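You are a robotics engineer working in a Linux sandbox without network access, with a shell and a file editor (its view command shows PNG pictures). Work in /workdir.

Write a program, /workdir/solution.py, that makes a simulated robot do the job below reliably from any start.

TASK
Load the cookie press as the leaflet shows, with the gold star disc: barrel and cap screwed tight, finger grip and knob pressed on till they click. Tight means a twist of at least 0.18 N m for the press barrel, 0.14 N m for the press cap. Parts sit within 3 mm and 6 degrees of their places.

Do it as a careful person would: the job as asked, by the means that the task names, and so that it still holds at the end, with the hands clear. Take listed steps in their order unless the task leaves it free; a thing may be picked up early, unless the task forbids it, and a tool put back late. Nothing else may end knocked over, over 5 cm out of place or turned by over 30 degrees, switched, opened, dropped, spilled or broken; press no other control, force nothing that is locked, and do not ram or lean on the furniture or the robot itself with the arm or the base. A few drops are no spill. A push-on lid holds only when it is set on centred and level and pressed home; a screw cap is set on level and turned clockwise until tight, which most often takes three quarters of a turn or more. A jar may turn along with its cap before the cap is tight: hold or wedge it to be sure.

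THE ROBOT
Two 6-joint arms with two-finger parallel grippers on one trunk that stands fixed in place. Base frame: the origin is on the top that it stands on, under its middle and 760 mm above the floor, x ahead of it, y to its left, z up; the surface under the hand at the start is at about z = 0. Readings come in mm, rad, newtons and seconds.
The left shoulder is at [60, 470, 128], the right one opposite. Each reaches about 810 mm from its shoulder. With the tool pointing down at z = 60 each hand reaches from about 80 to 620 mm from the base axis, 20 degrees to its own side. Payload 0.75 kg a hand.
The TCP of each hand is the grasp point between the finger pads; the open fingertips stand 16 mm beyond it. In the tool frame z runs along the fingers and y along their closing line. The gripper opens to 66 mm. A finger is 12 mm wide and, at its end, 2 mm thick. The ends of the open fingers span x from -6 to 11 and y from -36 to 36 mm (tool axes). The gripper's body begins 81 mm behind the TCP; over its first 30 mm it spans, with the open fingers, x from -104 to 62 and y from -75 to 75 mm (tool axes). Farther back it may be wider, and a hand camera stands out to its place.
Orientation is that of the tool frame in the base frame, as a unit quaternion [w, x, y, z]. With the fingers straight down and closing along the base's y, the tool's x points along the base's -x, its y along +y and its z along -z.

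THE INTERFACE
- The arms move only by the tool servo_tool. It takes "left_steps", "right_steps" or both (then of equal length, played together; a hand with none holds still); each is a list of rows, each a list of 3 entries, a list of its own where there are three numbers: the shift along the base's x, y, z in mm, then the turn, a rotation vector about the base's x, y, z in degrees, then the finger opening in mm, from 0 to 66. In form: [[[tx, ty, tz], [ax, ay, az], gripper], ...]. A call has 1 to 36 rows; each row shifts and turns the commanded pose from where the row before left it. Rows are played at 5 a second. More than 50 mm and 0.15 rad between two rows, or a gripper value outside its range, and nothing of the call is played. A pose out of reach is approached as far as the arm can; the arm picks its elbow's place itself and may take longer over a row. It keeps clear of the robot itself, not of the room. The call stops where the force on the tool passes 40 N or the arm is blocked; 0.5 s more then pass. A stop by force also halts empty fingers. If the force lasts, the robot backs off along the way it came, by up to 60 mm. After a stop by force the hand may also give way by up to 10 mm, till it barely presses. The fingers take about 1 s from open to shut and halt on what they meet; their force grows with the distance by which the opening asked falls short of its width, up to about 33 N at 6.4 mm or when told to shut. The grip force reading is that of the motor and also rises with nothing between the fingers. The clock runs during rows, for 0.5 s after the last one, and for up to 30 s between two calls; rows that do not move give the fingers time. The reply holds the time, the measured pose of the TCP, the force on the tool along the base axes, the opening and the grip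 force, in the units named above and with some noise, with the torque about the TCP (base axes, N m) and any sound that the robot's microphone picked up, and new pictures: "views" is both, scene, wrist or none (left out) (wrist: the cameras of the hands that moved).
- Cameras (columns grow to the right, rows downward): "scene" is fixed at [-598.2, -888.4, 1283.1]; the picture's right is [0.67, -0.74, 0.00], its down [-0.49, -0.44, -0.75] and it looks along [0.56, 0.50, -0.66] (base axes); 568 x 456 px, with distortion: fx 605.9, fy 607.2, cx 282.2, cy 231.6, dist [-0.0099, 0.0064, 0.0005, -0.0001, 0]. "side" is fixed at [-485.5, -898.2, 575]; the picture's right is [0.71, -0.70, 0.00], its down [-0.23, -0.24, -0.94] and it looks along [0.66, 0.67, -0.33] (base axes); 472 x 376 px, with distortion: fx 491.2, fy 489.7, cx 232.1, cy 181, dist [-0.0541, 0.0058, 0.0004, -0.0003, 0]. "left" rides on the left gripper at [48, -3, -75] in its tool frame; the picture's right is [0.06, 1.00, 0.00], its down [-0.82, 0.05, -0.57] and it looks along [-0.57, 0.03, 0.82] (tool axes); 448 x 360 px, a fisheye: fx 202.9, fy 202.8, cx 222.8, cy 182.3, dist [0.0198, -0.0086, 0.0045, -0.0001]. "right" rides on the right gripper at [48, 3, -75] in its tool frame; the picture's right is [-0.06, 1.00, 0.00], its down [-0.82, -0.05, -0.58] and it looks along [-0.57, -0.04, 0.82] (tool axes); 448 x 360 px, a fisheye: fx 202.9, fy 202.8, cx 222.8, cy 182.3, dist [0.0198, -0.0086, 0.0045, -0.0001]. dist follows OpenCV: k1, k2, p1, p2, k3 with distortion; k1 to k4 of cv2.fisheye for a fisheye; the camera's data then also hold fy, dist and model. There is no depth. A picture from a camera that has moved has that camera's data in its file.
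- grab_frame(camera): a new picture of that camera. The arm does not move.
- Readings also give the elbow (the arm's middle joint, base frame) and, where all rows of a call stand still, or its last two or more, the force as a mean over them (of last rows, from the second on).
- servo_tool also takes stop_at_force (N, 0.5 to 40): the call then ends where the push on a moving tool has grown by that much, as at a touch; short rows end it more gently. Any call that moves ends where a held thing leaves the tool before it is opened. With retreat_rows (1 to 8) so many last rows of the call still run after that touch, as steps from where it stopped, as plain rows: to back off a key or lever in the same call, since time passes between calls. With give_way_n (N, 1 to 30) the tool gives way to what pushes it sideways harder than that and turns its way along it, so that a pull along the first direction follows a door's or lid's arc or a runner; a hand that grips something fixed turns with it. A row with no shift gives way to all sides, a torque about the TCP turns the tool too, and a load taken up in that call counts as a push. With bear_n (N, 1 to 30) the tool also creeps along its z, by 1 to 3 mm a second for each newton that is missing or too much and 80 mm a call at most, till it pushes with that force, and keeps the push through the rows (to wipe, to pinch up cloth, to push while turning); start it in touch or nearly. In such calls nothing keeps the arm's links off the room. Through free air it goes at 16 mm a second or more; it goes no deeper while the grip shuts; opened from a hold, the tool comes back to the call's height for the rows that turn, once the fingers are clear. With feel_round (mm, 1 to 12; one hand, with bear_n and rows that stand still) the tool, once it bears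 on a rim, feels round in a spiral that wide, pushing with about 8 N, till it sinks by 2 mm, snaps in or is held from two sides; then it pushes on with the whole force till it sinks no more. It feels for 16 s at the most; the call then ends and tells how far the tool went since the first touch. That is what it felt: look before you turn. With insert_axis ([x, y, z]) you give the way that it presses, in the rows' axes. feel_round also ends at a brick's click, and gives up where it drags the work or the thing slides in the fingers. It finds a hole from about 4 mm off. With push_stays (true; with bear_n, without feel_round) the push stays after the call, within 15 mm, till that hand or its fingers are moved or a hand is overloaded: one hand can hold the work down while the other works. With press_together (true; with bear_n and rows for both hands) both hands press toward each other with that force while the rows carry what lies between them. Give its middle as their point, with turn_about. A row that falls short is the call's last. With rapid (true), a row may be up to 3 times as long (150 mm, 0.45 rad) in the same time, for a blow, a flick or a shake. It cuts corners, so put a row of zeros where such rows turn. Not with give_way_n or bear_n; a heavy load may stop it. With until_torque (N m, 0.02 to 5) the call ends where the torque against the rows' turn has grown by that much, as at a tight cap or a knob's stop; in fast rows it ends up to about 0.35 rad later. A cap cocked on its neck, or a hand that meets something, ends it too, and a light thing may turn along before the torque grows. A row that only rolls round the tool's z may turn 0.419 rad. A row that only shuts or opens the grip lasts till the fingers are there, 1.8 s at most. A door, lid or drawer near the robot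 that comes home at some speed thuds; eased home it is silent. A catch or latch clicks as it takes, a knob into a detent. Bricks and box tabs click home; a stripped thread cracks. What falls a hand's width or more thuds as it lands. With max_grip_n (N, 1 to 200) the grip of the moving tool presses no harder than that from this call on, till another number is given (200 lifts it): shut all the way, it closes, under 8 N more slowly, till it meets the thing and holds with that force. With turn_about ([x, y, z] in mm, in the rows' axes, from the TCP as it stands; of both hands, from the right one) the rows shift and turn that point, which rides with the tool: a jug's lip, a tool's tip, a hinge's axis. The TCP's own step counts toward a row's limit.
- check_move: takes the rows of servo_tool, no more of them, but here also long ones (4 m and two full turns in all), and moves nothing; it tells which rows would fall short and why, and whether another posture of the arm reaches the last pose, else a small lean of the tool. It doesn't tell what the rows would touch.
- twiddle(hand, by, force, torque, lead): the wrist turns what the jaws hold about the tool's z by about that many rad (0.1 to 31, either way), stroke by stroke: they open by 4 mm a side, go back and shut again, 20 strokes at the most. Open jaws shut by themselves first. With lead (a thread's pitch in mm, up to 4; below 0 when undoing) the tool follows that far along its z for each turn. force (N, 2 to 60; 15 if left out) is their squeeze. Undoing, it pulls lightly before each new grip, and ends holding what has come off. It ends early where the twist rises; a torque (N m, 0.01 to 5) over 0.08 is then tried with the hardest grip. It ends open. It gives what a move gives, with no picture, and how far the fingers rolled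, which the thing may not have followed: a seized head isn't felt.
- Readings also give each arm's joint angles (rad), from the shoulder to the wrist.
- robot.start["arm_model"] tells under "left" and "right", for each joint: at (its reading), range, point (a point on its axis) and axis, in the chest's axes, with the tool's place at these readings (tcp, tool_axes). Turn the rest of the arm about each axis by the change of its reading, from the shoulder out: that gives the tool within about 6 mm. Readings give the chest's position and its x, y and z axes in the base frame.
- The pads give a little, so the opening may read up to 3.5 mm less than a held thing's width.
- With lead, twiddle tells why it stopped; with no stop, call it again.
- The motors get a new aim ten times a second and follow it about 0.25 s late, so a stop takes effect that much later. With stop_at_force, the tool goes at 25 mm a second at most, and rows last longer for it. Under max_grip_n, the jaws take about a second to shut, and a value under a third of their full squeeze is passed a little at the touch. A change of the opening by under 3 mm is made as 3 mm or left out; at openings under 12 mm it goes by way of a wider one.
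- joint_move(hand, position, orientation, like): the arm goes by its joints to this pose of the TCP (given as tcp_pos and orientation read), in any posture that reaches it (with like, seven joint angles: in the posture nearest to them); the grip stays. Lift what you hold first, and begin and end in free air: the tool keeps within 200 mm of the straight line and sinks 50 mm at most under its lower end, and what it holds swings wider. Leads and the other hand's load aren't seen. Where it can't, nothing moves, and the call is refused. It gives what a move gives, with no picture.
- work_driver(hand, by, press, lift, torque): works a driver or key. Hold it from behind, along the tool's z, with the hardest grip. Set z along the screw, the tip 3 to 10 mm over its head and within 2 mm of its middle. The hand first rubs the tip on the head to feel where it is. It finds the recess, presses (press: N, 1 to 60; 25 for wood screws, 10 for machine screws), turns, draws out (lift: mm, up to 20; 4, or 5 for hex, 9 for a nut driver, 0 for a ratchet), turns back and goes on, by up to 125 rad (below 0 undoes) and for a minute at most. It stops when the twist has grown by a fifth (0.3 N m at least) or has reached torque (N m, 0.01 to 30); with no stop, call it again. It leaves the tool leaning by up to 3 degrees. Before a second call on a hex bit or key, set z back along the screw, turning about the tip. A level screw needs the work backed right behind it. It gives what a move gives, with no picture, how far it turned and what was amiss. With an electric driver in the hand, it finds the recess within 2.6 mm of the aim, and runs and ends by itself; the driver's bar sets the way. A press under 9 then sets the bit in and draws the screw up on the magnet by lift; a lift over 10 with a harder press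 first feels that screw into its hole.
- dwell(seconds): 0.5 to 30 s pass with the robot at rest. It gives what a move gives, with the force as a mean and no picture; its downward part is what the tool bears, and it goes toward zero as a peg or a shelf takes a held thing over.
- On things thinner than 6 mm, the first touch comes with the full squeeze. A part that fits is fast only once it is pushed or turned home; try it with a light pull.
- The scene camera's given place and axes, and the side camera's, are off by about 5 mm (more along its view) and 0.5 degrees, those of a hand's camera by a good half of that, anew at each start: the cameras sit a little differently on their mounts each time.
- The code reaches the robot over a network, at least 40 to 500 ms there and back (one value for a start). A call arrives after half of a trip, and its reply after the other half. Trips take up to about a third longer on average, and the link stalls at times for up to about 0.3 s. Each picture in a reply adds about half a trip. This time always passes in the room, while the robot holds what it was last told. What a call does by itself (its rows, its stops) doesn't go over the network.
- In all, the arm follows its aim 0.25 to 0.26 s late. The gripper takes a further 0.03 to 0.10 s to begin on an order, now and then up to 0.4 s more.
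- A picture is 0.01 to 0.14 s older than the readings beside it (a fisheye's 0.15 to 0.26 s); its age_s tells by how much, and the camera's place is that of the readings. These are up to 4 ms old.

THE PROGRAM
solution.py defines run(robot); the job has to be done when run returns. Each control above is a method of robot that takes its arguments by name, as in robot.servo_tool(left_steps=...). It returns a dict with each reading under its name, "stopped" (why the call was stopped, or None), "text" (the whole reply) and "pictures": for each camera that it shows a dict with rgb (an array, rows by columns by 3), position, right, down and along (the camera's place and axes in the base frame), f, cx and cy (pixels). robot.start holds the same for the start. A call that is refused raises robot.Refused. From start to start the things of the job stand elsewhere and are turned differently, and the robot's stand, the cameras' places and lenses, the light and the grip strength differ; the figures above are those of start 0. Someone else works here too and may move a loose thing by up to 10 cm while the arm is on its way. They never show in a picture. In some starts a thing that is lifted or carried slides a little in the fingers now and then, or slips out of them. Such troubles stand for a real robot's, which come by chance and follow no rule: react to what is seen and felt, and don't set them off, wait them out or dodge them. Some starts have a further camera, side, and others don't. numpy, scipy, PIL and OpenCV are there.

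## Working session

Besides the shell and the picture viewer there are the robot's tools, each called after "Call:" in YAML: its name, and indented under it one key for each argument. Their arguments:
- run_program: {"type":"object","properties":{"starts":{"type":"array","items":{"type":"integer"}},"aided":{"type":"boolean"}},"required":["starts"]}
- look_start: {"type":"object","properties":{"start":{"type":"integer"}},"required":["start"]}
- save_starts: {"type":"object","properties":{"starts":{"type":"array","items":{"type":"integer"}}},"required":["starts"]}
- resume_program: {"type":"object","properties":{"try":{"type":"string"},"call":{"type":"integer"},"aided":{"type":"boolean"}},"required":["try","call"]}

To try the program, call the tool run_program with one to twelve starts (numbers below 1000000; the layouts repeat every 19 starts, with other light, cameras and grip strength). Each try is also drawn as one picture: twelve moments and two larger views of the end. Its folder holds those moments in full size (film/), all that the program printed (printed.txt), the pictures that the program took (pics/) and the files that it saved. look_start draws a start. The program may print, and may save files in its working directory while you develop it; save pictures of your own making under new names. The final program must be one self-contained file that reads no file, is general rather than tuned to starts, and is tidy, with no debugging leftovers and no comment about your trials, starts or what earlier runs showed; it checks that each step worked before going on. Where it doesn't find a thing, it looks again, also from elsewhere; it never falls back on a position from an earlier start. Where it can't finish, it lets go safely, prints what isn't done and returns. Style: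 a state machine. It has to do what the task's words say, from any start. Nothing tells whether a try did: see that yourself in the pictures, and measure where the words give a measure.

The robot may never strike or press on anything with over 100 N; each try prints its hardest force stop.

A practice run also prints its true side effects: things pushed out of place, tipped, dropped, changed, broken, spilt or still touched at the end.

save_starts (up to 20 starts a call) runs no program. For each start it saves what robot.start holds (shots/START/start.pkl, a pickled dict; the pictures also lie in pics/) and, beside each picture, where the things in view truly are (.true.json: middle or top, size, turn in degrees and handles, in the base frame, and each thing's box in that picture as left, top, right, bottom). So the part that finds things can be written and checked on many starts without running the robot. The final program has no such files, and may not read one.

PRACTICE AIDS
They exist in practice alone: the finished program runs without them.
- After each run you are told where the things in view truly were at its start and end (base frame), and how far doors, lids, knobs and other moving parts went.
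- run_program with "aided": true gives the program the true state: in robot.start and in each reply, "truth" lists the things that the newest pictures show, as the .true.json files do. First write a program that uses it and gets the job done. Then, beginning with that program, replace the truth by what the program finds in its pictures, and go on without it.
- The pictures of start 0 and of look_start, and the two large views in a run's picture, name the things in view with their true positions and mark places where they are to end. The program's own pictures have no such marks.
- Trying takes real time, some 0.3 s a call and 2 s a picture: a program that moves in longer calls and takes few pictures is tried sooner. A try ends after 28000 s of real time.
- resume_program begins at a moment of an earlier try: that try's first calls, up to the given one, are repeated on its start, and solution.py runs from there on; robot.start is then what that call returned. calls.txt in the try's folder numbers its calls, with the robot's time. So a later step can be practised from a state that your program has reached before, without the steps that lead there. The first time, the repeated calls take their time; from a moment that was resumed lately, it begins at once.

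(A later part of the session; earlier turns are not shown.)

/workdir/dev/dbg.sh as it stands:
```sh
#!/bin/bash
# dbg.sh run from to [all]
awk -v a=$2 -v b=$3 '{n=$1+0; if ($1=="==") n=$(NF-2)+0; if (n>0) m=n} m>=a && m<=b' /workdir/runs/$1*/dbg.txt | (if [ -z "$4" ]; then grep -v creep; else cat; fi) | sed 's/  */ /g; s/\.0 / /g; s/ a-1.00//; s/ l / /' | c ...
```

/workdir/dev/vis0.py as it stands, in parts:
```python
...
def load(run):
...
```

Call:
resume_program:
  try: "017_start1"
  call: 575
  aided: true

```text
start 1: the program ran to its end; ended at 779 s after 72 calls; force stops 0; side effects: none; picture: runs/018_start1/film.png
truly, at the start (base frame, mm): cookie press foot middle [211.0, 62.0, 26.0], turned -80.0 degrees; star disc middle [130.0, 149.0, 21.0], turned -80.0 degrees; dough log middle [227.0, 267.0, 51.0], turned -80.0 degrees; press plunger middle [310.0, -48.0, 66.0], turned -80.0 degrees; press barrel middle [270.0, 188.0, 70.0], turned -80.0 degrees; press cap middle [180.0, -55.0, 26.0], turned -80.0 degrees; finger grip middle [314.0, 79.0, 18.0], turned -80.0 degrees; plunger knob middle [284.0, -134.0, 28.0], turned -80.0 degrees; wire bail middle [307.0, 450.0, 299.0], turned to 0.0 degrees (shut 0.0, open 115.0); bottle stopper middle [307.0, 450.0, 305.0], turned 28.0 degrees; glass water bottle middle [307.0, 450.0, 153.0], turned 28.0 degrees; beach stone middle [451.0, 433.0, 162.0], turned 54.0 degrees; beach stone middle [444.0, 478.0, 160.0], turned -143.0 degrees; cup of rice middle [400.0, -491.0, 26.0], turned 8.0 degrees; beach stone middle [482.0, 391.0, 162.0], turned 117.0 degrees; beach stone middle [484.0, 421.0, 145.0], turned -97.0 degrees
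truly, at the end (base frame, mm): cookie press foot middle [201.0, 78.0, 26.0], turned -157.0 degrees; star disc middle [200.0, 78.0, 25.0], turned 154.0 degrees; dough log middle [200.0, 79.0, 65.0], turned -156.0 degrees; press plunger middle [200.0, 78.0, 158.0], turned -140.0 degrees; press barrel middle [201.0, 78.0, 83.0], turned -34.0 degrees; press cap middle [201.0, 78.0, 143.0], turned 19.0 degrees; finger grip middle [201.0, 78.0, 151.0], turned -55.0 degrees; plunger knob middle [200.0, 78.0, 216.0], turned -45.0 degrees; orange half middle [340.0, -293.0, 28.0], turned 9.0 degrees; orange half middle [350.0, -362.0, 28.0], turned 8.0 degrees; baking board middle [231.0, 65.0, 10.0], turned -80.0 degrees; fruit plate middle [365.0, -325.0, 11.0], turned 8.0 degrees; orange half middle [405.0, -319.0, 28.0], turned 8.0 degrees; clover disc middle [115.0, 238.0, 21.0], turned -80.0 degrees; cup of rice middle [400.0, -491.0, 26.0], turned 8.0 degrees; wire bail middle [307.0, 450.0, 299.0], turned to 0.0 degrees (shut 0.0, open 115.0)
truly, parts that move: wire bail turns from 0 (shut) to 115 (open) degrees: 0 at the start, 0 to 0 on the way, 0 at the end
```

```bash
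cd /workdir/dev; ./dbg.sh 018 589 700 all | cut -c1-175; python3 - <<'E'
import pickle
log=pickle.load(open('/workdir/runs/018_start1/log.pkl','rb')); last=None
for i,(n,k,r) in enumerate(log):
    T={t['name']:t for t in r.get('truth',[])}
    if i>25 and 'plunger knob' in T and 'press plunger' in T and 'left_ft_force' in r:
        print(i+575,T['press plunger']['centre'][2],T['plunger knob']['centre'][2],r['right_ft_force'][2],T['press plunger']['tilt'],end='; ')
E
```

```text
589 r glide [228 -200 227] [1.7 0.1 3.3] yaw 60 lean 0 F [-1.7 -2.5 -1.7] Tz 0.01 w 65.9 
anchor True
591 look knob [199.6 79.3 243.2] t0.2 (true [198 76 241] y-44 t0) plunger [203.2 79.5 104.3] t0.1 a-1.00 (true [200 78 104] y-141 t0) 
592 r glide [246 5 176] [-4.1 1.8 3.1] yaw 118 lean 68 F [0.5 -0.6 1.7] Tz 0.15 w 39.9 
593 look knob [201.5 79.8 243.1] t0.2 a0.24 (true [198 76 241] y-44 t0) plunger [205 80.1 104.3] t0.1 a0.02 (true [200 78 104] y-141 t0) LOW plunger 0.02 LOW knob 0.24 
594 r glide [219 52 178] [1 -0.1 1.7] yaw 118 lean 68 F [-2.3 -4 0.4] Tz 0.13 w 39.9 
595 look knob [201.6 79.2 243.0] t0.2 a0.67 (true [198 76 241] y-44 t0) plunger [205.1 79.6 104.3] t0.1 a0.81 (true [200 78 104] y-141 t0) 
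596 r glide [206 75 179] [0.3 2.5 0.4] yaw 118 lean 68 F [-1.4 -4.2 0.5] Tz 0.12 w 39.9 
597 look knob [201.6 78.9 242.8] t0.2 a0.66 (true [198 76 241] y-44 t0) plunger [205 79.5 104.3] t0.1 a0.60 (true [200 78 104] y-141 t0) LOW cap 0.25 LOW grip 0.27 
598 r creep z 177.8 [0 -0.1 -1.5] F [-2 -5.4 1.0] Tz 0.13 w 39.9 
599 r creep z 175.8 [-0.2 -1.3 0.5] F [-2.5 -3.5 0.2] Tz -0.02 w 39.9 
600 r creep z 175.5 [0.6 -1 0.8] F [-1.6 -2.3 0.5] Tz -0.11 w 39.9 
601 r grip 0 200 force 32.8 F [-2.1 -2.4 2.1] Tz -0.10 w 8.6 
602 r glide [206 80 183] [-0.7 -1.4 1.2] yaw 118 lean 68 F [-0.3 -1.6 -2.3] Tz -0.09 w 8.6 
603 look knob [201.6 79 243.0] t0.1 a0.65 (true [198 76 241] y-44 t0) plunger [205.3 80.8 109.0] t0.4 a0.82 (true [200 79 109] y-141 t0) rel [13.4 -0.1 29.2 -28.9 0.0]
604 glide [204 86 265] [-0.1 -1.3 -0.3] yaw -72 lean 30 F [2.4 -4.5 2.6] Tz 0.01 w 34 
605 look knob [205.4 82.8 233.2] t0.2 a0.58 (true [201 80 231] y-45 t0) plunger [205.1 81.1 109.7] t0.5 a0.78 (true [200 79 109] y-141 t0) rel [13.4 -0.1 29 -28.8 0.0]
606 creep z 231.8 [-0.8 0.2 -1.8] F [1.3 -3.4 1.6] Tz -0.02 w 34 
607 creep z 228.7 [-0.9 0.4 0.1] F [1.8 -2.8 1.7] Tz 0.01 w 34 
608 creep z 225.9 [0.7 -0.3 -0.2] F [0.9 -4.1 1.5] Tz -0.04 w 34 
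609 creep z 223.5 [-0.5 -0.8 -0.6] F [1.4 -3.1 1.6] Tz 0.00 w 34 
610 creep z 220.4 [-0.3 0.4 0.9] F [1.2 -4.1 2.5] Tz 0.03 w 34 
611 look knob [205.3 81.6 220.9] t0.6 a0.71 (true [201 79 218] y-45 t1) plunger [205 81.2 110.1] t0.5 a0.90 (true [200 79 109] y-141 t0) rel [13.5 -0.2 28.8 -28.7 -0.0]
612 creep z 220.6 [-0.4 0.6 0.1] F [2.4 -3.9 0.8] Tz 0.01 w 34 
613 creep z 220.5 [0.2 0.1 -0.1] F [1 -3.6 -0.2] Tz 0.01 w 34 
614 creep z 219.7 [0.5 0 -0.5] F [1 -3.3 1.8] Tz 0.01 w 34 
615 creep z 216.9 [0.5 -0.8 1.5] F [1.4 -5.5 2.0] Tz 0.00 w 34 
== PRESS knob t 735 call 615 cpu 8
616 creep z 217.1 [-0.5 -0.8 -1.7] F [1.9 -2.6 0.9] Tz 0.02 w 34 
617 creep z 214.9 [0.3 0.3 0.6] F [1.8 -2.9 1.5] Tz 0.00 w 34 
618 creep z 213.3 [-0.6 -0.4 0.1] F [2.3 -3.5 2.3] Tz -0.02 w 34 
619 creep z 212.3 [0 0.5 -0.5] F [1.8 -3 1.5] Tz 0.00 w 34 
620 creep z 211.2 [0.3 -0 -0.4] F [1 -3.4 0.8] Tz 0.01 w 34 
621 creep z 210.7 [0.2 0.2 -1.0] F [2.8 -3.5 1.6] Tz 0.03 w 34 
622 creep z 209.7 [0.1 0.4 -0.5] F [1.2 -2.2 1.3] Tz 0.00 w 34 
623 creep z 207.9 [-0 0 0.3] F [1.8 -4.3 3.4] Tz 0.01 w 34 
624 creep z 207.6 [0.1 0 -1.2] F [2.2 -4 4.1] Tz 0.00 w 34 
625 creep z 207.6 [-0.1 -0.2 -1.5] F [1.6 -2.7 3.6] Tz -0.02 w 34 
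626 creep z 206.9 [-0.4 -0 -0.8] F [1.6 -2.5 5.2] Tz 0.00 w 34 
627 creep z 206.6 [-0.4 0.1 -1.2] F [1.8 -2.6 7.1] Tz 0.01 w 34 
628 r lean -8 q6 -1.84 z 180.1 [0.1 -0.2 -1.0] tilt 0.3 F [-0.5 -1.3 -9.6] Tz -0.10 w 8.6 
629 lean 8 q6 -0.10 z 207.1 [0.2 -0.3 -0.5] tilt 0.2 F [-1.4 3.1 12.8] Tz -0.01 w 34 
630 r lean -11 q6 -1.84 z 179.5 [0.6 -0.1 -0.4] tilt 0.2 F [1 2.9 -16.2] Tz 0.05 w 8.6 
631 lean 11 q6 -0.10 z 206.9 [0.2 -0.7 -0.3] tilt 0.3 F [-2.1 2.3 16.4] Tz -0.01 w 34 
632 r lean -14 q6 -1.83 z 179.4 [0.6 -0.2 -0.3] tilt 0.2 F [-0.3 -1.4 -20.3] Tz -0.02 w 8.6 
633 lean 14 q6 -0.11 z 206.8 [0.4 -0.8 -0.2] tilt 0.3 F [-0.7 1 20.1] Tz 0.00 w 34 
634 r lean -17 q6 -1.83 z 179.3 [0.6 -0.3 -0.2] tilt 0.2 F [-0.7 -1.7 -22.2] Tz -0.05 w 8.6 
635 lean 17 q6 -0.11 z 205.7 [1.5 -1 0.8] tilt 0.5 F [-0.6 -0.5 21.7] Tz -0.02 w 34 {'heard': 'snap'} ['heard: snap']
636 lean 10 q6 -0.11 z 207.6 [0.5 -1.2 -1.0] tilt 0.3 F [-1.5 3.4 12.0] Tz 0.01 w 34 
637 r lean -10 q6 -1.83 z 181.4 [0.2 -0.7 -2.3] tilt 0.2 F [-0.2 -1 -9.1] Tz 0.05 w 8.6 
638 lean 0 q6 -0.10 z 208.8 [-0.4 -0.3 -2.2] tilt 0.4 F [0 3.8 3.0] Tz -0.06 w 34 
639 r lean 0 q6 -1.84 z 182.7 [-0.6 -0.7 -3.6] tilt 0.4 F [-1.2 -4.5 4.9] Tz 0.18 w 8.6 
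640 r grip 40 force 0.1 F [-1.2 -0.9 0.9] Tz -0.05 w 39.7 
641 r glide [248 11 184] [-1.8 -1.3 -0.4] yaw 118 lean 67 F [5.1 5.1 -1.4] Tz -0.12 w 39.7 
642 r glide [235 -299 234] [5.3 -1 -4.3] yaw -0 lean 0 F [2 2.2 0.7] Tz 0.01 w 39.7 
643 glide [205 81 234] [-0.5 1.3 -1.2] yaw -72 lean 30 F [-2.2 4.5 3.6] Tz 0.01 w 34 
644 grip 60 force 0.1 F [-1.7 1.7 -0.5] Tz 0.03 w 60.1 
645 glide [207 82 245] [-0.7 -2.2 6.5] yaw -72 lean 30 F [0.5 -2 -2.7] Tz 0.03 w 60.1 
== CHECK knob t 777 call 645 cpu 8
646 glide [208 82 266] [-1.6 -0.5 -0.3] yaw -72 lean 29 F [0.6 -0.1 -2.0] Tz 0.00 w 65.9 
647 look knob [205.1 80.6 201.6] t0.1 a0.83 (true [200 78 200] y-45 t0) plunger [206.4 80.2 104.1] t0.2 a0.74 (true [200 78 104] y-140 t0) 
== PLAN t 779 call 647 cpu 9
601 158.0 257.0 2.1 0; 602 163.0 257.0 -2.3 0; 604 163.0 247.0 -3.2 0; 606 163.0 246.0 -2.1 0; 607 163.0 243.0 -2.1 0; 608 163.0 240.0 -3.2 0; 609 163.0 238.0 -2.1 0; 610 163.0 235.0 -2.9 0; 612 163.0 235.0 -2.7 0; 613 163.0 234.0 -2.3 0; 614 163.0 233.0 -2.6 0; 615 163.0 231.0 -2.0 0; 616 163.0 231.0 -2.6 0; 617 163.0 229.0 -3.2 0; 618 163.0 227.0 -2.0 0; 619 163.0 226.0 -2.9 0; 620 163.0 225.0 -2.4 0; 621 163.0 225.0 -2.8 0; 622 163.0 223.0 -2.6 0; 623 162.0 222.0 -4.3 0; 624 162.0 221.0 -4.7 0; 625 162.0 221.0 -3.8 0; 626 162.0 221.0 -6.0 1; 627 161.0 221.0 -6.4 1; 628 163.0 222.0 -9.6 1; 629 162.0 221.0 -15.2 1; 630 162.0 221.0 -16.2 1; 631 162.0 221.0 -18.6 1; 632 162.0 221.0 -20.3 1; 633 162.0 221.0 -20.0 1; 634 162.0 221.0 -22.2 1; 635 162.0 220.0 -23.7 1; 636 164.0 222.0 -17.8 1; 637 164.0 222.0 -9.1 1; 638 165.0 223.0 -6.6 0; 639 165.0 223.0 4.9 0; 640 165.0 223.0 0.9 1; 641 165.0 223.0 -1.4 1; 642 165.0 223.0 0.7 1; 643 158.0 216.0 1.7 1; 644 158.0 216.0 1.5 0; 645 158.0 216.0 2.2 0; 646 158.0 216.0 1.5 0; 
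```

View /workdir/runs/018_start1/film.png

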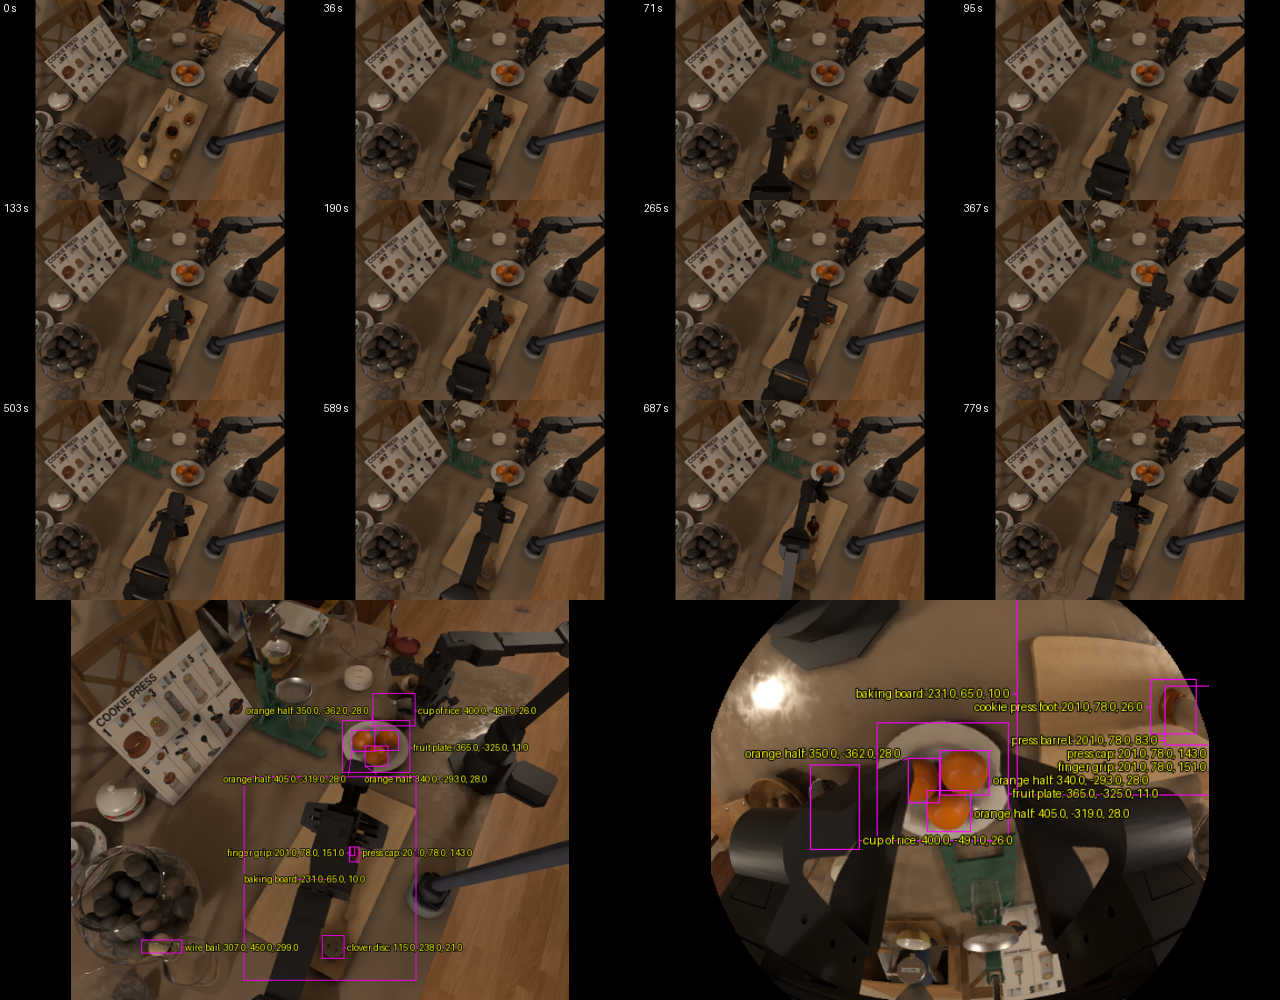

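```bash
cd /workdir; ls; wc -l src/*.py dev/*.py; cat build.sh; cat src/a_geometry.py src/b_shapes.py src/c_picture.py
```

```text
__pycache__
build.sh
dev
mont.py
pics
runs
shots
show.py
solution.py
src
start0
truth.py
v
   122 src/a_geometry.py
   145 src/b_shapes.py
    82 src/c_picture.py
   268 src/d_arm.py
   268 src/e_world.py
   120 src/f_search.py
   117 src/g_plan.py
   387 src/h_job.py
    31 dev/base0.py
     7 dev/crop.py
    33 dev/e1.py
    18 dev/e10.py
    32 dev/e2.py
    35 dev/e3.py
    29 dev/e4.py
    23 dev/e5.py
    25 dev/e6.py
    89 dev/e7.py
    26 dev/e8.py
    82 dev/e9.py
    96 dev/hook.py
    29 dev/kin.py
    64 dev/lib.py
    23 dev/p1.py
    21 dev/p2.py
    17 dev/p3.py
     6 dev/p4.py
    35 dev/p5.py
     6 dev/p6.py
    84 dev/p7.py
    11 dev/pics.py
     8 dev/sub.py
    12 dev/t1.py
    20 dev/t10.py
    32 dev/t11.py
     9 dev/t12.py
    26 dev/t13.py
     5 dev/t14.py
    12 dev/t15.py
     7 dev/t16.py
    13 dev/t17.py
    12 dev/t18.py
    21 dev/t19.py
    13 dev/t2.py
    13 dev/t20.py
    10 dev/t21.py
     7 dev/t22.py
    13 dev/t23.py
    62 dev/t3.py
    29 dev/t4.py
    47 dev/t5.py
    18 dev/t6.py
    12 dev/t7.py
    12 dev/t8.py
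    12 dev/t9.py
    51 dev/trace.py
   183 dev/vis0.py
  2990 total
#!/bin/bash
cd /workdir
if [ -z "$1" ]; then cat src/*.py > solution.py; else cat src/*.py dev/hook.py dev/$1.py > solution.py; if [ -z "$2" ]; then echo "RESUME = None" >> solution.py; else echo "RESUME = '$2'" >> solution.py; fi; fi
python3 -m py_compile solution.py && wc -l solution.py
"""Load the cookie press: star disc, barrel, dough, plunger, cap, finger grip, knob.

The hand cameras do all the measuring. Outlines of the board, the parts and the fingers are matched
to the pictures, and one Kalman filter turns the matches into the places of the parts and the errors
of the two arms. A state machine (Job) then fetches, fits and checks one part after the other.
Lengths are in mm, angles in rad, poses are 4 x 4 matrices in the base frame.
"""
from collections import namedtuple
from enum import Enum
from heapq import heappop, heappush

import cv2
import numpy as np
from scipy.spatial.transform import Rotation

UP = np.array([0.0, 0.0, 1.0])
DEG = np.pi / 180
BOARD_TOP = 12.0


class Trouble(Exception):
    """A step did not work out."""


# ---------------------------------------------------------------- geometry

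def unit(v):
    return v / np.maximum(np.linalg.norm(v, axis=-1, keepdims=True), 1e-12)


def turn(vector):
    return cv2.Rodrigues(np.asarray(vector, float))[0]


def turn_of(matrix):
    return Rotation.from_matrix(matrix).as_rotvec()


def pose(position=(0, 0, 0), axes=np.eye(3)):
    result = np.eye(4)
    result[:3, :3], result[:3, 3] = axes, position
    return result


def inverse(frame):
    return pose(-frame[:3, 3] @ frame[:3, :3], frame[:3, :3].T)


def apply(frame, points):
    return np.asarray(points, float) @ frame[:3, :3].T + frame[:3, 3]


def shifted(frame, by):
    return pose(by) @ frame


def turned_about(point, vector):
    return pose(point, turn(vector)) @ pose(-np.asarray(point))


def offset(six):
    """The pose given by a shift and a rotation vector."""
    return pose(six[:3], turn(six[3:]))


def difference(goal, frame):
    """Shift and rotation vector that lead from frame to goal."""
    return np.r_[goal[:3, 3] - frame[:3, 3], turn_of(goal[:3, :3] @ frame[:3, :3].T)]


def twists(point, axes=np.eye(3)):
    """Motions of space, taken at the origin, for shifts along and turns about axes through point."""
    return np.block([[axes, np.cross(point, axes.T).T], [np.zeros((3, 3)), axes]])


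def tilt(frame, other=np.eye(4)):
    return np.arccos(np.clip(frame[:3, 2] @ other[:3, 2], -1, 1))


def heading(vector):
    return np.arctan2(vector[1], vector[0])


def wrapped(angle, period=2 * np.pi):
    return (angle + period / 2) % period - period / 2


def tool_axes(yaw, lean=0.0):
    """Fingers down, camera facing along yaw, fingertips swung forward by lean."""
    return turn(UP * yaw) @ turn([0, -lean, 0]) @ np.diag([-1.0, 1.0, -1.0])


def squared_up(matrix):
    left, _, right = np.linalg.svd(matrix)
    return left @ right


class Belief:
    """One Gaussian estimate over all unknowns, handed out in blocks."""

    def __init__(self):
        self.mean = np.zeros(0)
        self.cov = np.zeros((0, 0))

    def add(self, sigma):
        block = slice(len(self.mean), len(self.mean) + len(sigma))
        self.mean = np.pad(self.mean, (0, len(sigma)))
        self.cov = np.pad(self.cov, (0, len(sigma)))
        self.loosen(block, sigma)
        return block

    def loosen(self, block, sigma):
        self.cov[block, block] += np.diag(np.square(sigma))

    def fade(self, block, kept, sigma):
        """Forget a block in part; sigma is its spread once it is wholly forgotten."""
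        self.mean[block] *= kept
        self.cov[block] *= kept
        self.cov[:, block] *= kept
        self.loosen(block, np.sqrt(1 - kept ** 2) * np.asarray(sigma))


# ---------------------------------------------------------------- shapes
# An outline has one row for each point: position, tangent, outward normal, and how clearly it shows.
# A hull has one row for each cylinder that bounds the shape: radius, bottom and top.

class Lathe:
    """A turned part, from its (radius, height) profile taken counter-clockwise.

    creases are corners that show even where both their faces are seen; faint ones often don't show.
    """
    CELLS = 4

    def __init__(self, profile, creases=(), faint=()):
        self.profile = np.array(profile, float)
        self.creases, self.faint = creases, faint
        self.radius, self.height = self.profile.max(0)
        self.hull = np.array([(max(a[0], b[0]), a[1], b[1]) for a, b in zip(profile, profile[1:]) if b[1] > a[1]])
        grid = np.zeros((int(self.height * self.CELLS) + 3, int(self.radius * self.CELLS) + 3), np.uint8)
        cv2.fillPoly(grid, [np.round(self.profile * self.CELLS * 8).astype(np.int32)], 1, shift=3)
        self.solid = cv2.erode(grid, np.ones((3, 3), np.uint8)) > 0

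    def contains(self, points):
        column = (np.hypot(points[..., 0], points[..., 1]) * self.CELLS + 0.5).astype(int)
        row = (points[..., 2] * self.CELLS + 0.5).astype(int)
        rows, columns = self.solid.shape
        return self.solid[np.clip(row, 0, rows - 1), np.minimum(column, columns - 1)] & (row >= 0)

    def outline(self, eye, step):
        runs = np.roll(self.profile, -1, 0) - self.profile
        normals = unit(runs[:, ::-1] * [1, -1])
        distance, bearing = np.hypot(eye[0], eye[1]), heading(eye)
        rows = [np.zeros((0, 10))]

        def sweep(angles, place, tangent, normal, faint):
            out = np.c_[np.cos(angles), np.sin(angles), 0 * angles]
            lifted = [out * v[..., :1] + UP * v[..., 1:] for v in (place, tangent, normal)]
            if not tangent.any():
                lifted[1] = np.cross(UP, out)
            rows.append(np.c_[np.hstack(lifted), np.where(faint, 0.2, 1 + 0 * angles)])

        for i, corner in enumerate(self.profile):
            before, after = normals[i - 1], normals[i]
            if corner[0] > 0 and before[0] * after[1] > before[1] * after[0]:
                count = max(16, int(2 * np.pi * corner[0] / step))
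                angles = (np.arange(count) + 0.5) * 2 * np.pi / count
                to_eye = np.c_[distance * np.cos(angles), eye[2] + 0 * angles] - corner
                faces = (to_eye @ before > 0) * 1 + (to_eye @ after > 0)
                seen = (faces == 1) | ((faces == 2) & (i in self.creases))
                sweep(bearing + angles[seen], corner, np.zeros(2), unit(before + after),
                      (i in self.faint) | (faces[seen] == 2))
            if after[0] > 1e-6:
                cosine = (corner[0] - after[1] * (eye[2] - corner[1]) / after[0]) / distance
                count = max(1, int(np.linalg.norm(runs[i]) / step))
                places = corner + runs[i] * (np.arange(count)[:, None] + 0.5) / count
                for side in (-1, 1) if abs(cosine) < 1 else ():
                    sweep(np.full(count, bearing + side * np.arccos(cosine)), places, unit(runs[i]), after,
                          i in self.faint)
        return np.vstack(rows)


class Prism:
    """A flat part, from its plan taken counter-clockwise."""
    CELLS = 2

    def __init__(self, plan, height, top_only=False):
        self.plan, self.height, self.top_only = np.array(plan, float), height, top_only
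        self.radius = np.linalg.norm(self.plan, axis=1).max()
        self.hull = np.array([(self.radius, 0, height)])
        grid = np.zeros((int(2 * (self.radius + 2) * self.CELLS),) * 2, np.uint8)
        cv2.fillPoly(grid, [np.round((self.plan + self.radius + 2) * self.CELLS * 8).astype(np.int32)], 1, shift=3)
        self.solid = cv2.erode(grid, np.ones((3, 3), np.uint8)) > 0

    def contains(self, points):
        cell = np.clip(((points[..., :2] + self.radius + 2) * self.CELLS + 0.5).astype(int), 0, len(self.solid) - 1)
        return self.solid[cell[..., 1], cell[..., 0]] & (abs(points[..., 2] - self.height / 2) < self.height / 2 - 0.2)

    def outline(self, eye, step):
        rows = []
        for corner, run in zip(self.plan, np.roll(self.plan, -1, 0) - self.plan):
            count = max(1, int(np.linalg.norm(run) / step))
            places = corner + run * (np.arange(count)[:, None] + 0.5) / count
            normal = unit(run[::-1] * [1, -1])
            top = self.top_only or ((eye[:2] - corner) @ normal > 0) != (eye[2] > self.height)
            rest = np.r_[self.height * top, unit(run), 0, normal * 0.7, 0.7 if top else -0.7, 1]
            rows.append(np.c_[places, np.tile(rest, (count, 1))])
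        return np.vstack(rows)


def arc(centre, radius, start, end, count):
    angles = np.linspace(start, end, count)
    return np.c_[np.cos(angles), np.sin(angles)] * radius + centre


def point_symmetric(*arcs):
    return np.vstack(arcs + tuple(-a for a in arcs))


BOARD_HALF = np.array([249.75, 129.5])
BOARD = Prism(point_symmetric(arc(BOARD_HALF - 14, 14, 0, 90 * DEG, 5),
                              arc((BOARD_HALF - 14) * [-1, 1], 14, 90 * DEG, np.pi, 5)), BOARD_TOP, top_only=True)
FOOT = Lathe([(31.5, 0), (33.8, 0), (29.5, 12), (29, 27), (26.3, 27), (26, 14), (21.3, 13.6), (21.3, 11.5), (26, 12)],
             creases=(3, 4), faint=(6, 7))
DISC = Lathe([(0, 0), (24.4, 0), (24.4, 2), (0, 2)])
DOUGH = Lathe([(0, 0), (18, 0), (21, 4), (21, 74), (17.7, 78), (0, 78)])
PLUNGER = Lathe([(0, 0), (21.2, 0), (22.1, 2.9), (22.3, 7.8), (4.7, 7.8), (4.7, 107.7), (0, 107.7)], creases=(5,))
BARREL = Lathe([(23.3, 0), (25, 0), (25, 115), (23.3, 115)], creases=(3,), faint=(0, 1))
CAP = Lathe([(0, 0), (29, 0), (29.1, 12.5), (27, 15.5), (10.7, 16), (10.9, 27), (9.9, 28), (5.7, 28), (5.7, 15),
             (0, 15)], creases=(7,))
GRIP = Prism(point_symmetric(arc((0, 0), 16, 36 * DEG, 144 * DEG, 9), arc((-38.5, 0), 9.5, 90 * DEG, 270 * DEG, 7)), 10.5)
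KNOB = Lathe([(0, 0), (9.4, 0), (9.9, 11.6), (16.5, 16.9), (17.3, 20), (17.7, 26), (15.9, 28.7), (9.9, 31.1), (0, 32)])

# One finger as the hand's camera sees it, in the tool frame, with y counted from its pad.
FINGER = np.array([(20, 90, -75), (27, 32, -52), (16.88, 23.21, -30), (8.45, 0.29, 16.55), (-1.39, 0.03, 15.76),
                   (-25.46, 6.65, -50), (-32, 8, -80), (-32, 90, -90)])
PINCH = np.array([3.0, 0.0, 12.0])                # where the pads meet a part, near the fingertips
FINGERTIP = np.array([(8.45, 0, 16.6), (-1.4, 0, 16.0)])
FINGER_EDGES = ((2, 0.35, 0.95, 14), (3, 0.2, 0.8, 4), (4, 0.05, 0.85, 20))


def on_finger(points, side, width):
    return (points + [0, width / 2, 0]) * [1, side, 1]


def finger_outline(side, width):
    corners, rows = on_finger(FINGER, side, width), []
    for i, start, end, count in FINGER_EDGES:
        run = corners[i + 1] - corners[i]
        places = corners[i] + run * np.linspace(start, end, count)[:, None]
        rows.append(np.c_[places, np.tile(np.r_[unit(run), 0, 0, 0, 1], (count, 1))])
    return np.vstack(rows)


def placed(where, outline):
    axes = where[:3, :3].T
    return np.c_[apply(where, outline[:, :3]), outline[:, 3:6] @ axes, outline[:, 6:9] @ axes, outline[:, 9]]


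def hand_spheres(width):
    """Spheres (centre and radius, in the tool frame) that stand for the hand."""
    finger = np.array([(3.5, 0, 11, 5.5), (2.5, 3, 2, 8), (1, 7, -12, 12), (-1, 13, -30, 18), (-2, 20, -56, 26)])
    fingers = [np.c_[on_finger(finger[:, :3], side, width), finger[:, 3]] for side in (-1, 1)]
    rail = [(x, y, -104, 25) for x in (-15, 15) for y in (-52, -26, 0, 26, 52)]
    mounts = [(x, y, z, 22) for x, z in ((-84, -108), (-58, -102), (-60, -135), (42, -92), (42, -120)) for y in (-10, 10)]
    return np.vstack(fingers + [rail, mounts, [(0, 0, -145, 45), (0, 0, -195, 45)]])


# ---------------------------------------------------------------- pictures

class Picture:
    """A fisheye picture, split into lightness, redness and yellowness on a log scale."""
    IMAGE_CIRCLE = 218

    def __init__(self, data):
        self.focal = np.array([data["f"], data["fy"]])
        self.centre = np.array([data["cx"], data["cy"]])
        self.dist = np.r_[np.asarray(data["dist"], float)[::-1], 1]
        red, green, blue = np.log(np.asarray(data["rgb"], np.float32) + 15).transpose(2, 0, 1)
        channels = [(red + 2 * green + blue) / 4, red - green, green - blue - 1.5 * (red - green)]
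        self.colour = cv2.GaussianBlur(np.dstack(channels), (0, 0), 0.6)
        rows, columns = np.indices(red.shape)
        self.usable = np.hypot(columns - self.centre[0], rows - self.centre[1]) < self.IMAGE_CIRCLE
        self.usable[:3] = self.usable[-3:] = self.usable[:, :3] = self.usable[:, -3:] = False
        self.clear = self.usable.copy()

    def project(self, points):
        """Pixels of points given in the camera's frame."""
        across = np.hypot(points[..., 0], points[..., 1]) + 1e-9
        angle = np.arctan2(across, points[..., 2])
        spread = angle * np.polyval(self.dist, np.minimum(angle, 1.4) ** 2)
        return points[..., :2] * (spread / across)[..., None] * self.focal + self.centre

    def rays(self, pixels):
        flat = (pixels - self.centre) / self.focal
        angle = spread = np.linalg.norm(flat, axis=-1, keepdims=True) + 1e-12
        for _ in range(5):
            angle = spread / np.polyval(self.dist, angle ** 2)
        return np.concatenate([flat * np.sin(angle) / spread, np.cos(angle)], -1)

    def mask_fingers(self, camera_in_tool, width):
        mask = np.zeros(self.usable.shape, np.uint8)
        for side in (-1, 1):
            corners = apply(inverse(camera_in_tool), on_finger(FINGER, side, width))
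            border = np.linspace(corners, np.roll(corners, -1, 0), 8, axis=1).reshape(-1, 3)
            cv2.fillPoly(mask, [np.round(self.project(border)).astype(np.int32)], 1)
        self.clear = self.usable & (cv2.dilate(mask, np.ones((7, 7), np.uint8)) == 0)

    def sample(self, pixels, image=None):
        image = self.colour if image is None else image
        grid = pixels.reshape(-1, pixels.shape[-2], 2).astype(np.float32)
        values = cv2.remap(image, grid, None, cv2.INTER_LINEAR, borderMode=cv2.BORDER_REPLICATE)
        return values.reshape(pixels.shape[:-1] + image.shape[2:])

    def shows(self, pixels, mask=None):
        mask = self.clear if mask is None else mask
        cell = np.clip(np.round(pixels).astype(int), 0, np.array(mask.shape[::-1]) - 1)
        return mask[cell[..., 1], cell[..., 0]]

    def edge_strength(self, pixels, normals, reach, weights):
        """How strong an edge is at each half pixel along the normals, to the reach on either side."""
        steps = np.arange(-2 * reach - 2, 2 * reach + 3) / 2
        line = pixels[:, None] + normals[:, None] * steps[:, None]
        along = normals[:, None, ::-1] * [1, -1]
        profile = sum(self.sample(line + along * side) for side in (-1.2, 0, 1.2)) / 3
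        return np.linalg.norm((profile[:, 4:] - profile[:, :-4]) * weights, axis=-1)

    def find_edges(self, pixels, normals, slide, reach, weights):
        """Slide an outline onto the picture's edges, then snap each point to the best edge within reach.

        Returns how far each point went along its normal, and the strength of its edge.
        """
        span = int(1.5 * slide + reach) + 2
        strength = self.edge_strength(pixels, normals, span, weights)
        points = np.arange(len(pixels))
        steps = np.arange(-int(slide), int(slide) + 1)
        slides = np.stack(np.meshgrid(steps, steps), -1).reshape(-1, 2)
        support = np.tanh(strength / 0.2)[points, np.round(2 * (slides @ normals.T + span)).astype(int)].mean(1)
        best = slides[np.argmax(support * (1 - 0.2 * np.square(slides).sum(1) / max(slide, 1) ** 2))]
        away = np.arange(1, strength.shape[1] - 1) / 2 - span - (normals @ best)[:, None]
        inner = strength[:, 1:-1]
        peaks = (inner >= strength[:, :-2]) & (inner > strength[:, 2:]) & (abs(away) <= reach) & (inner > 0.04)
        merit = peaks * inner * np.exp(-0.5 * (away / (0.8 * reach)) ** 2)
        peak = merit.argmax(1) + 1
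        before, at, after = (strength[points, peak + i] for i in (-1, 0, 1))
        moved = peak / 2 - span + 0.25 * (before - after) / np.minimum(before - 2 * at + after, -1e-9)
        found = merit.max(1) > 0
        return np.where(found, moved, 0), np.where(found, at, 0)
```

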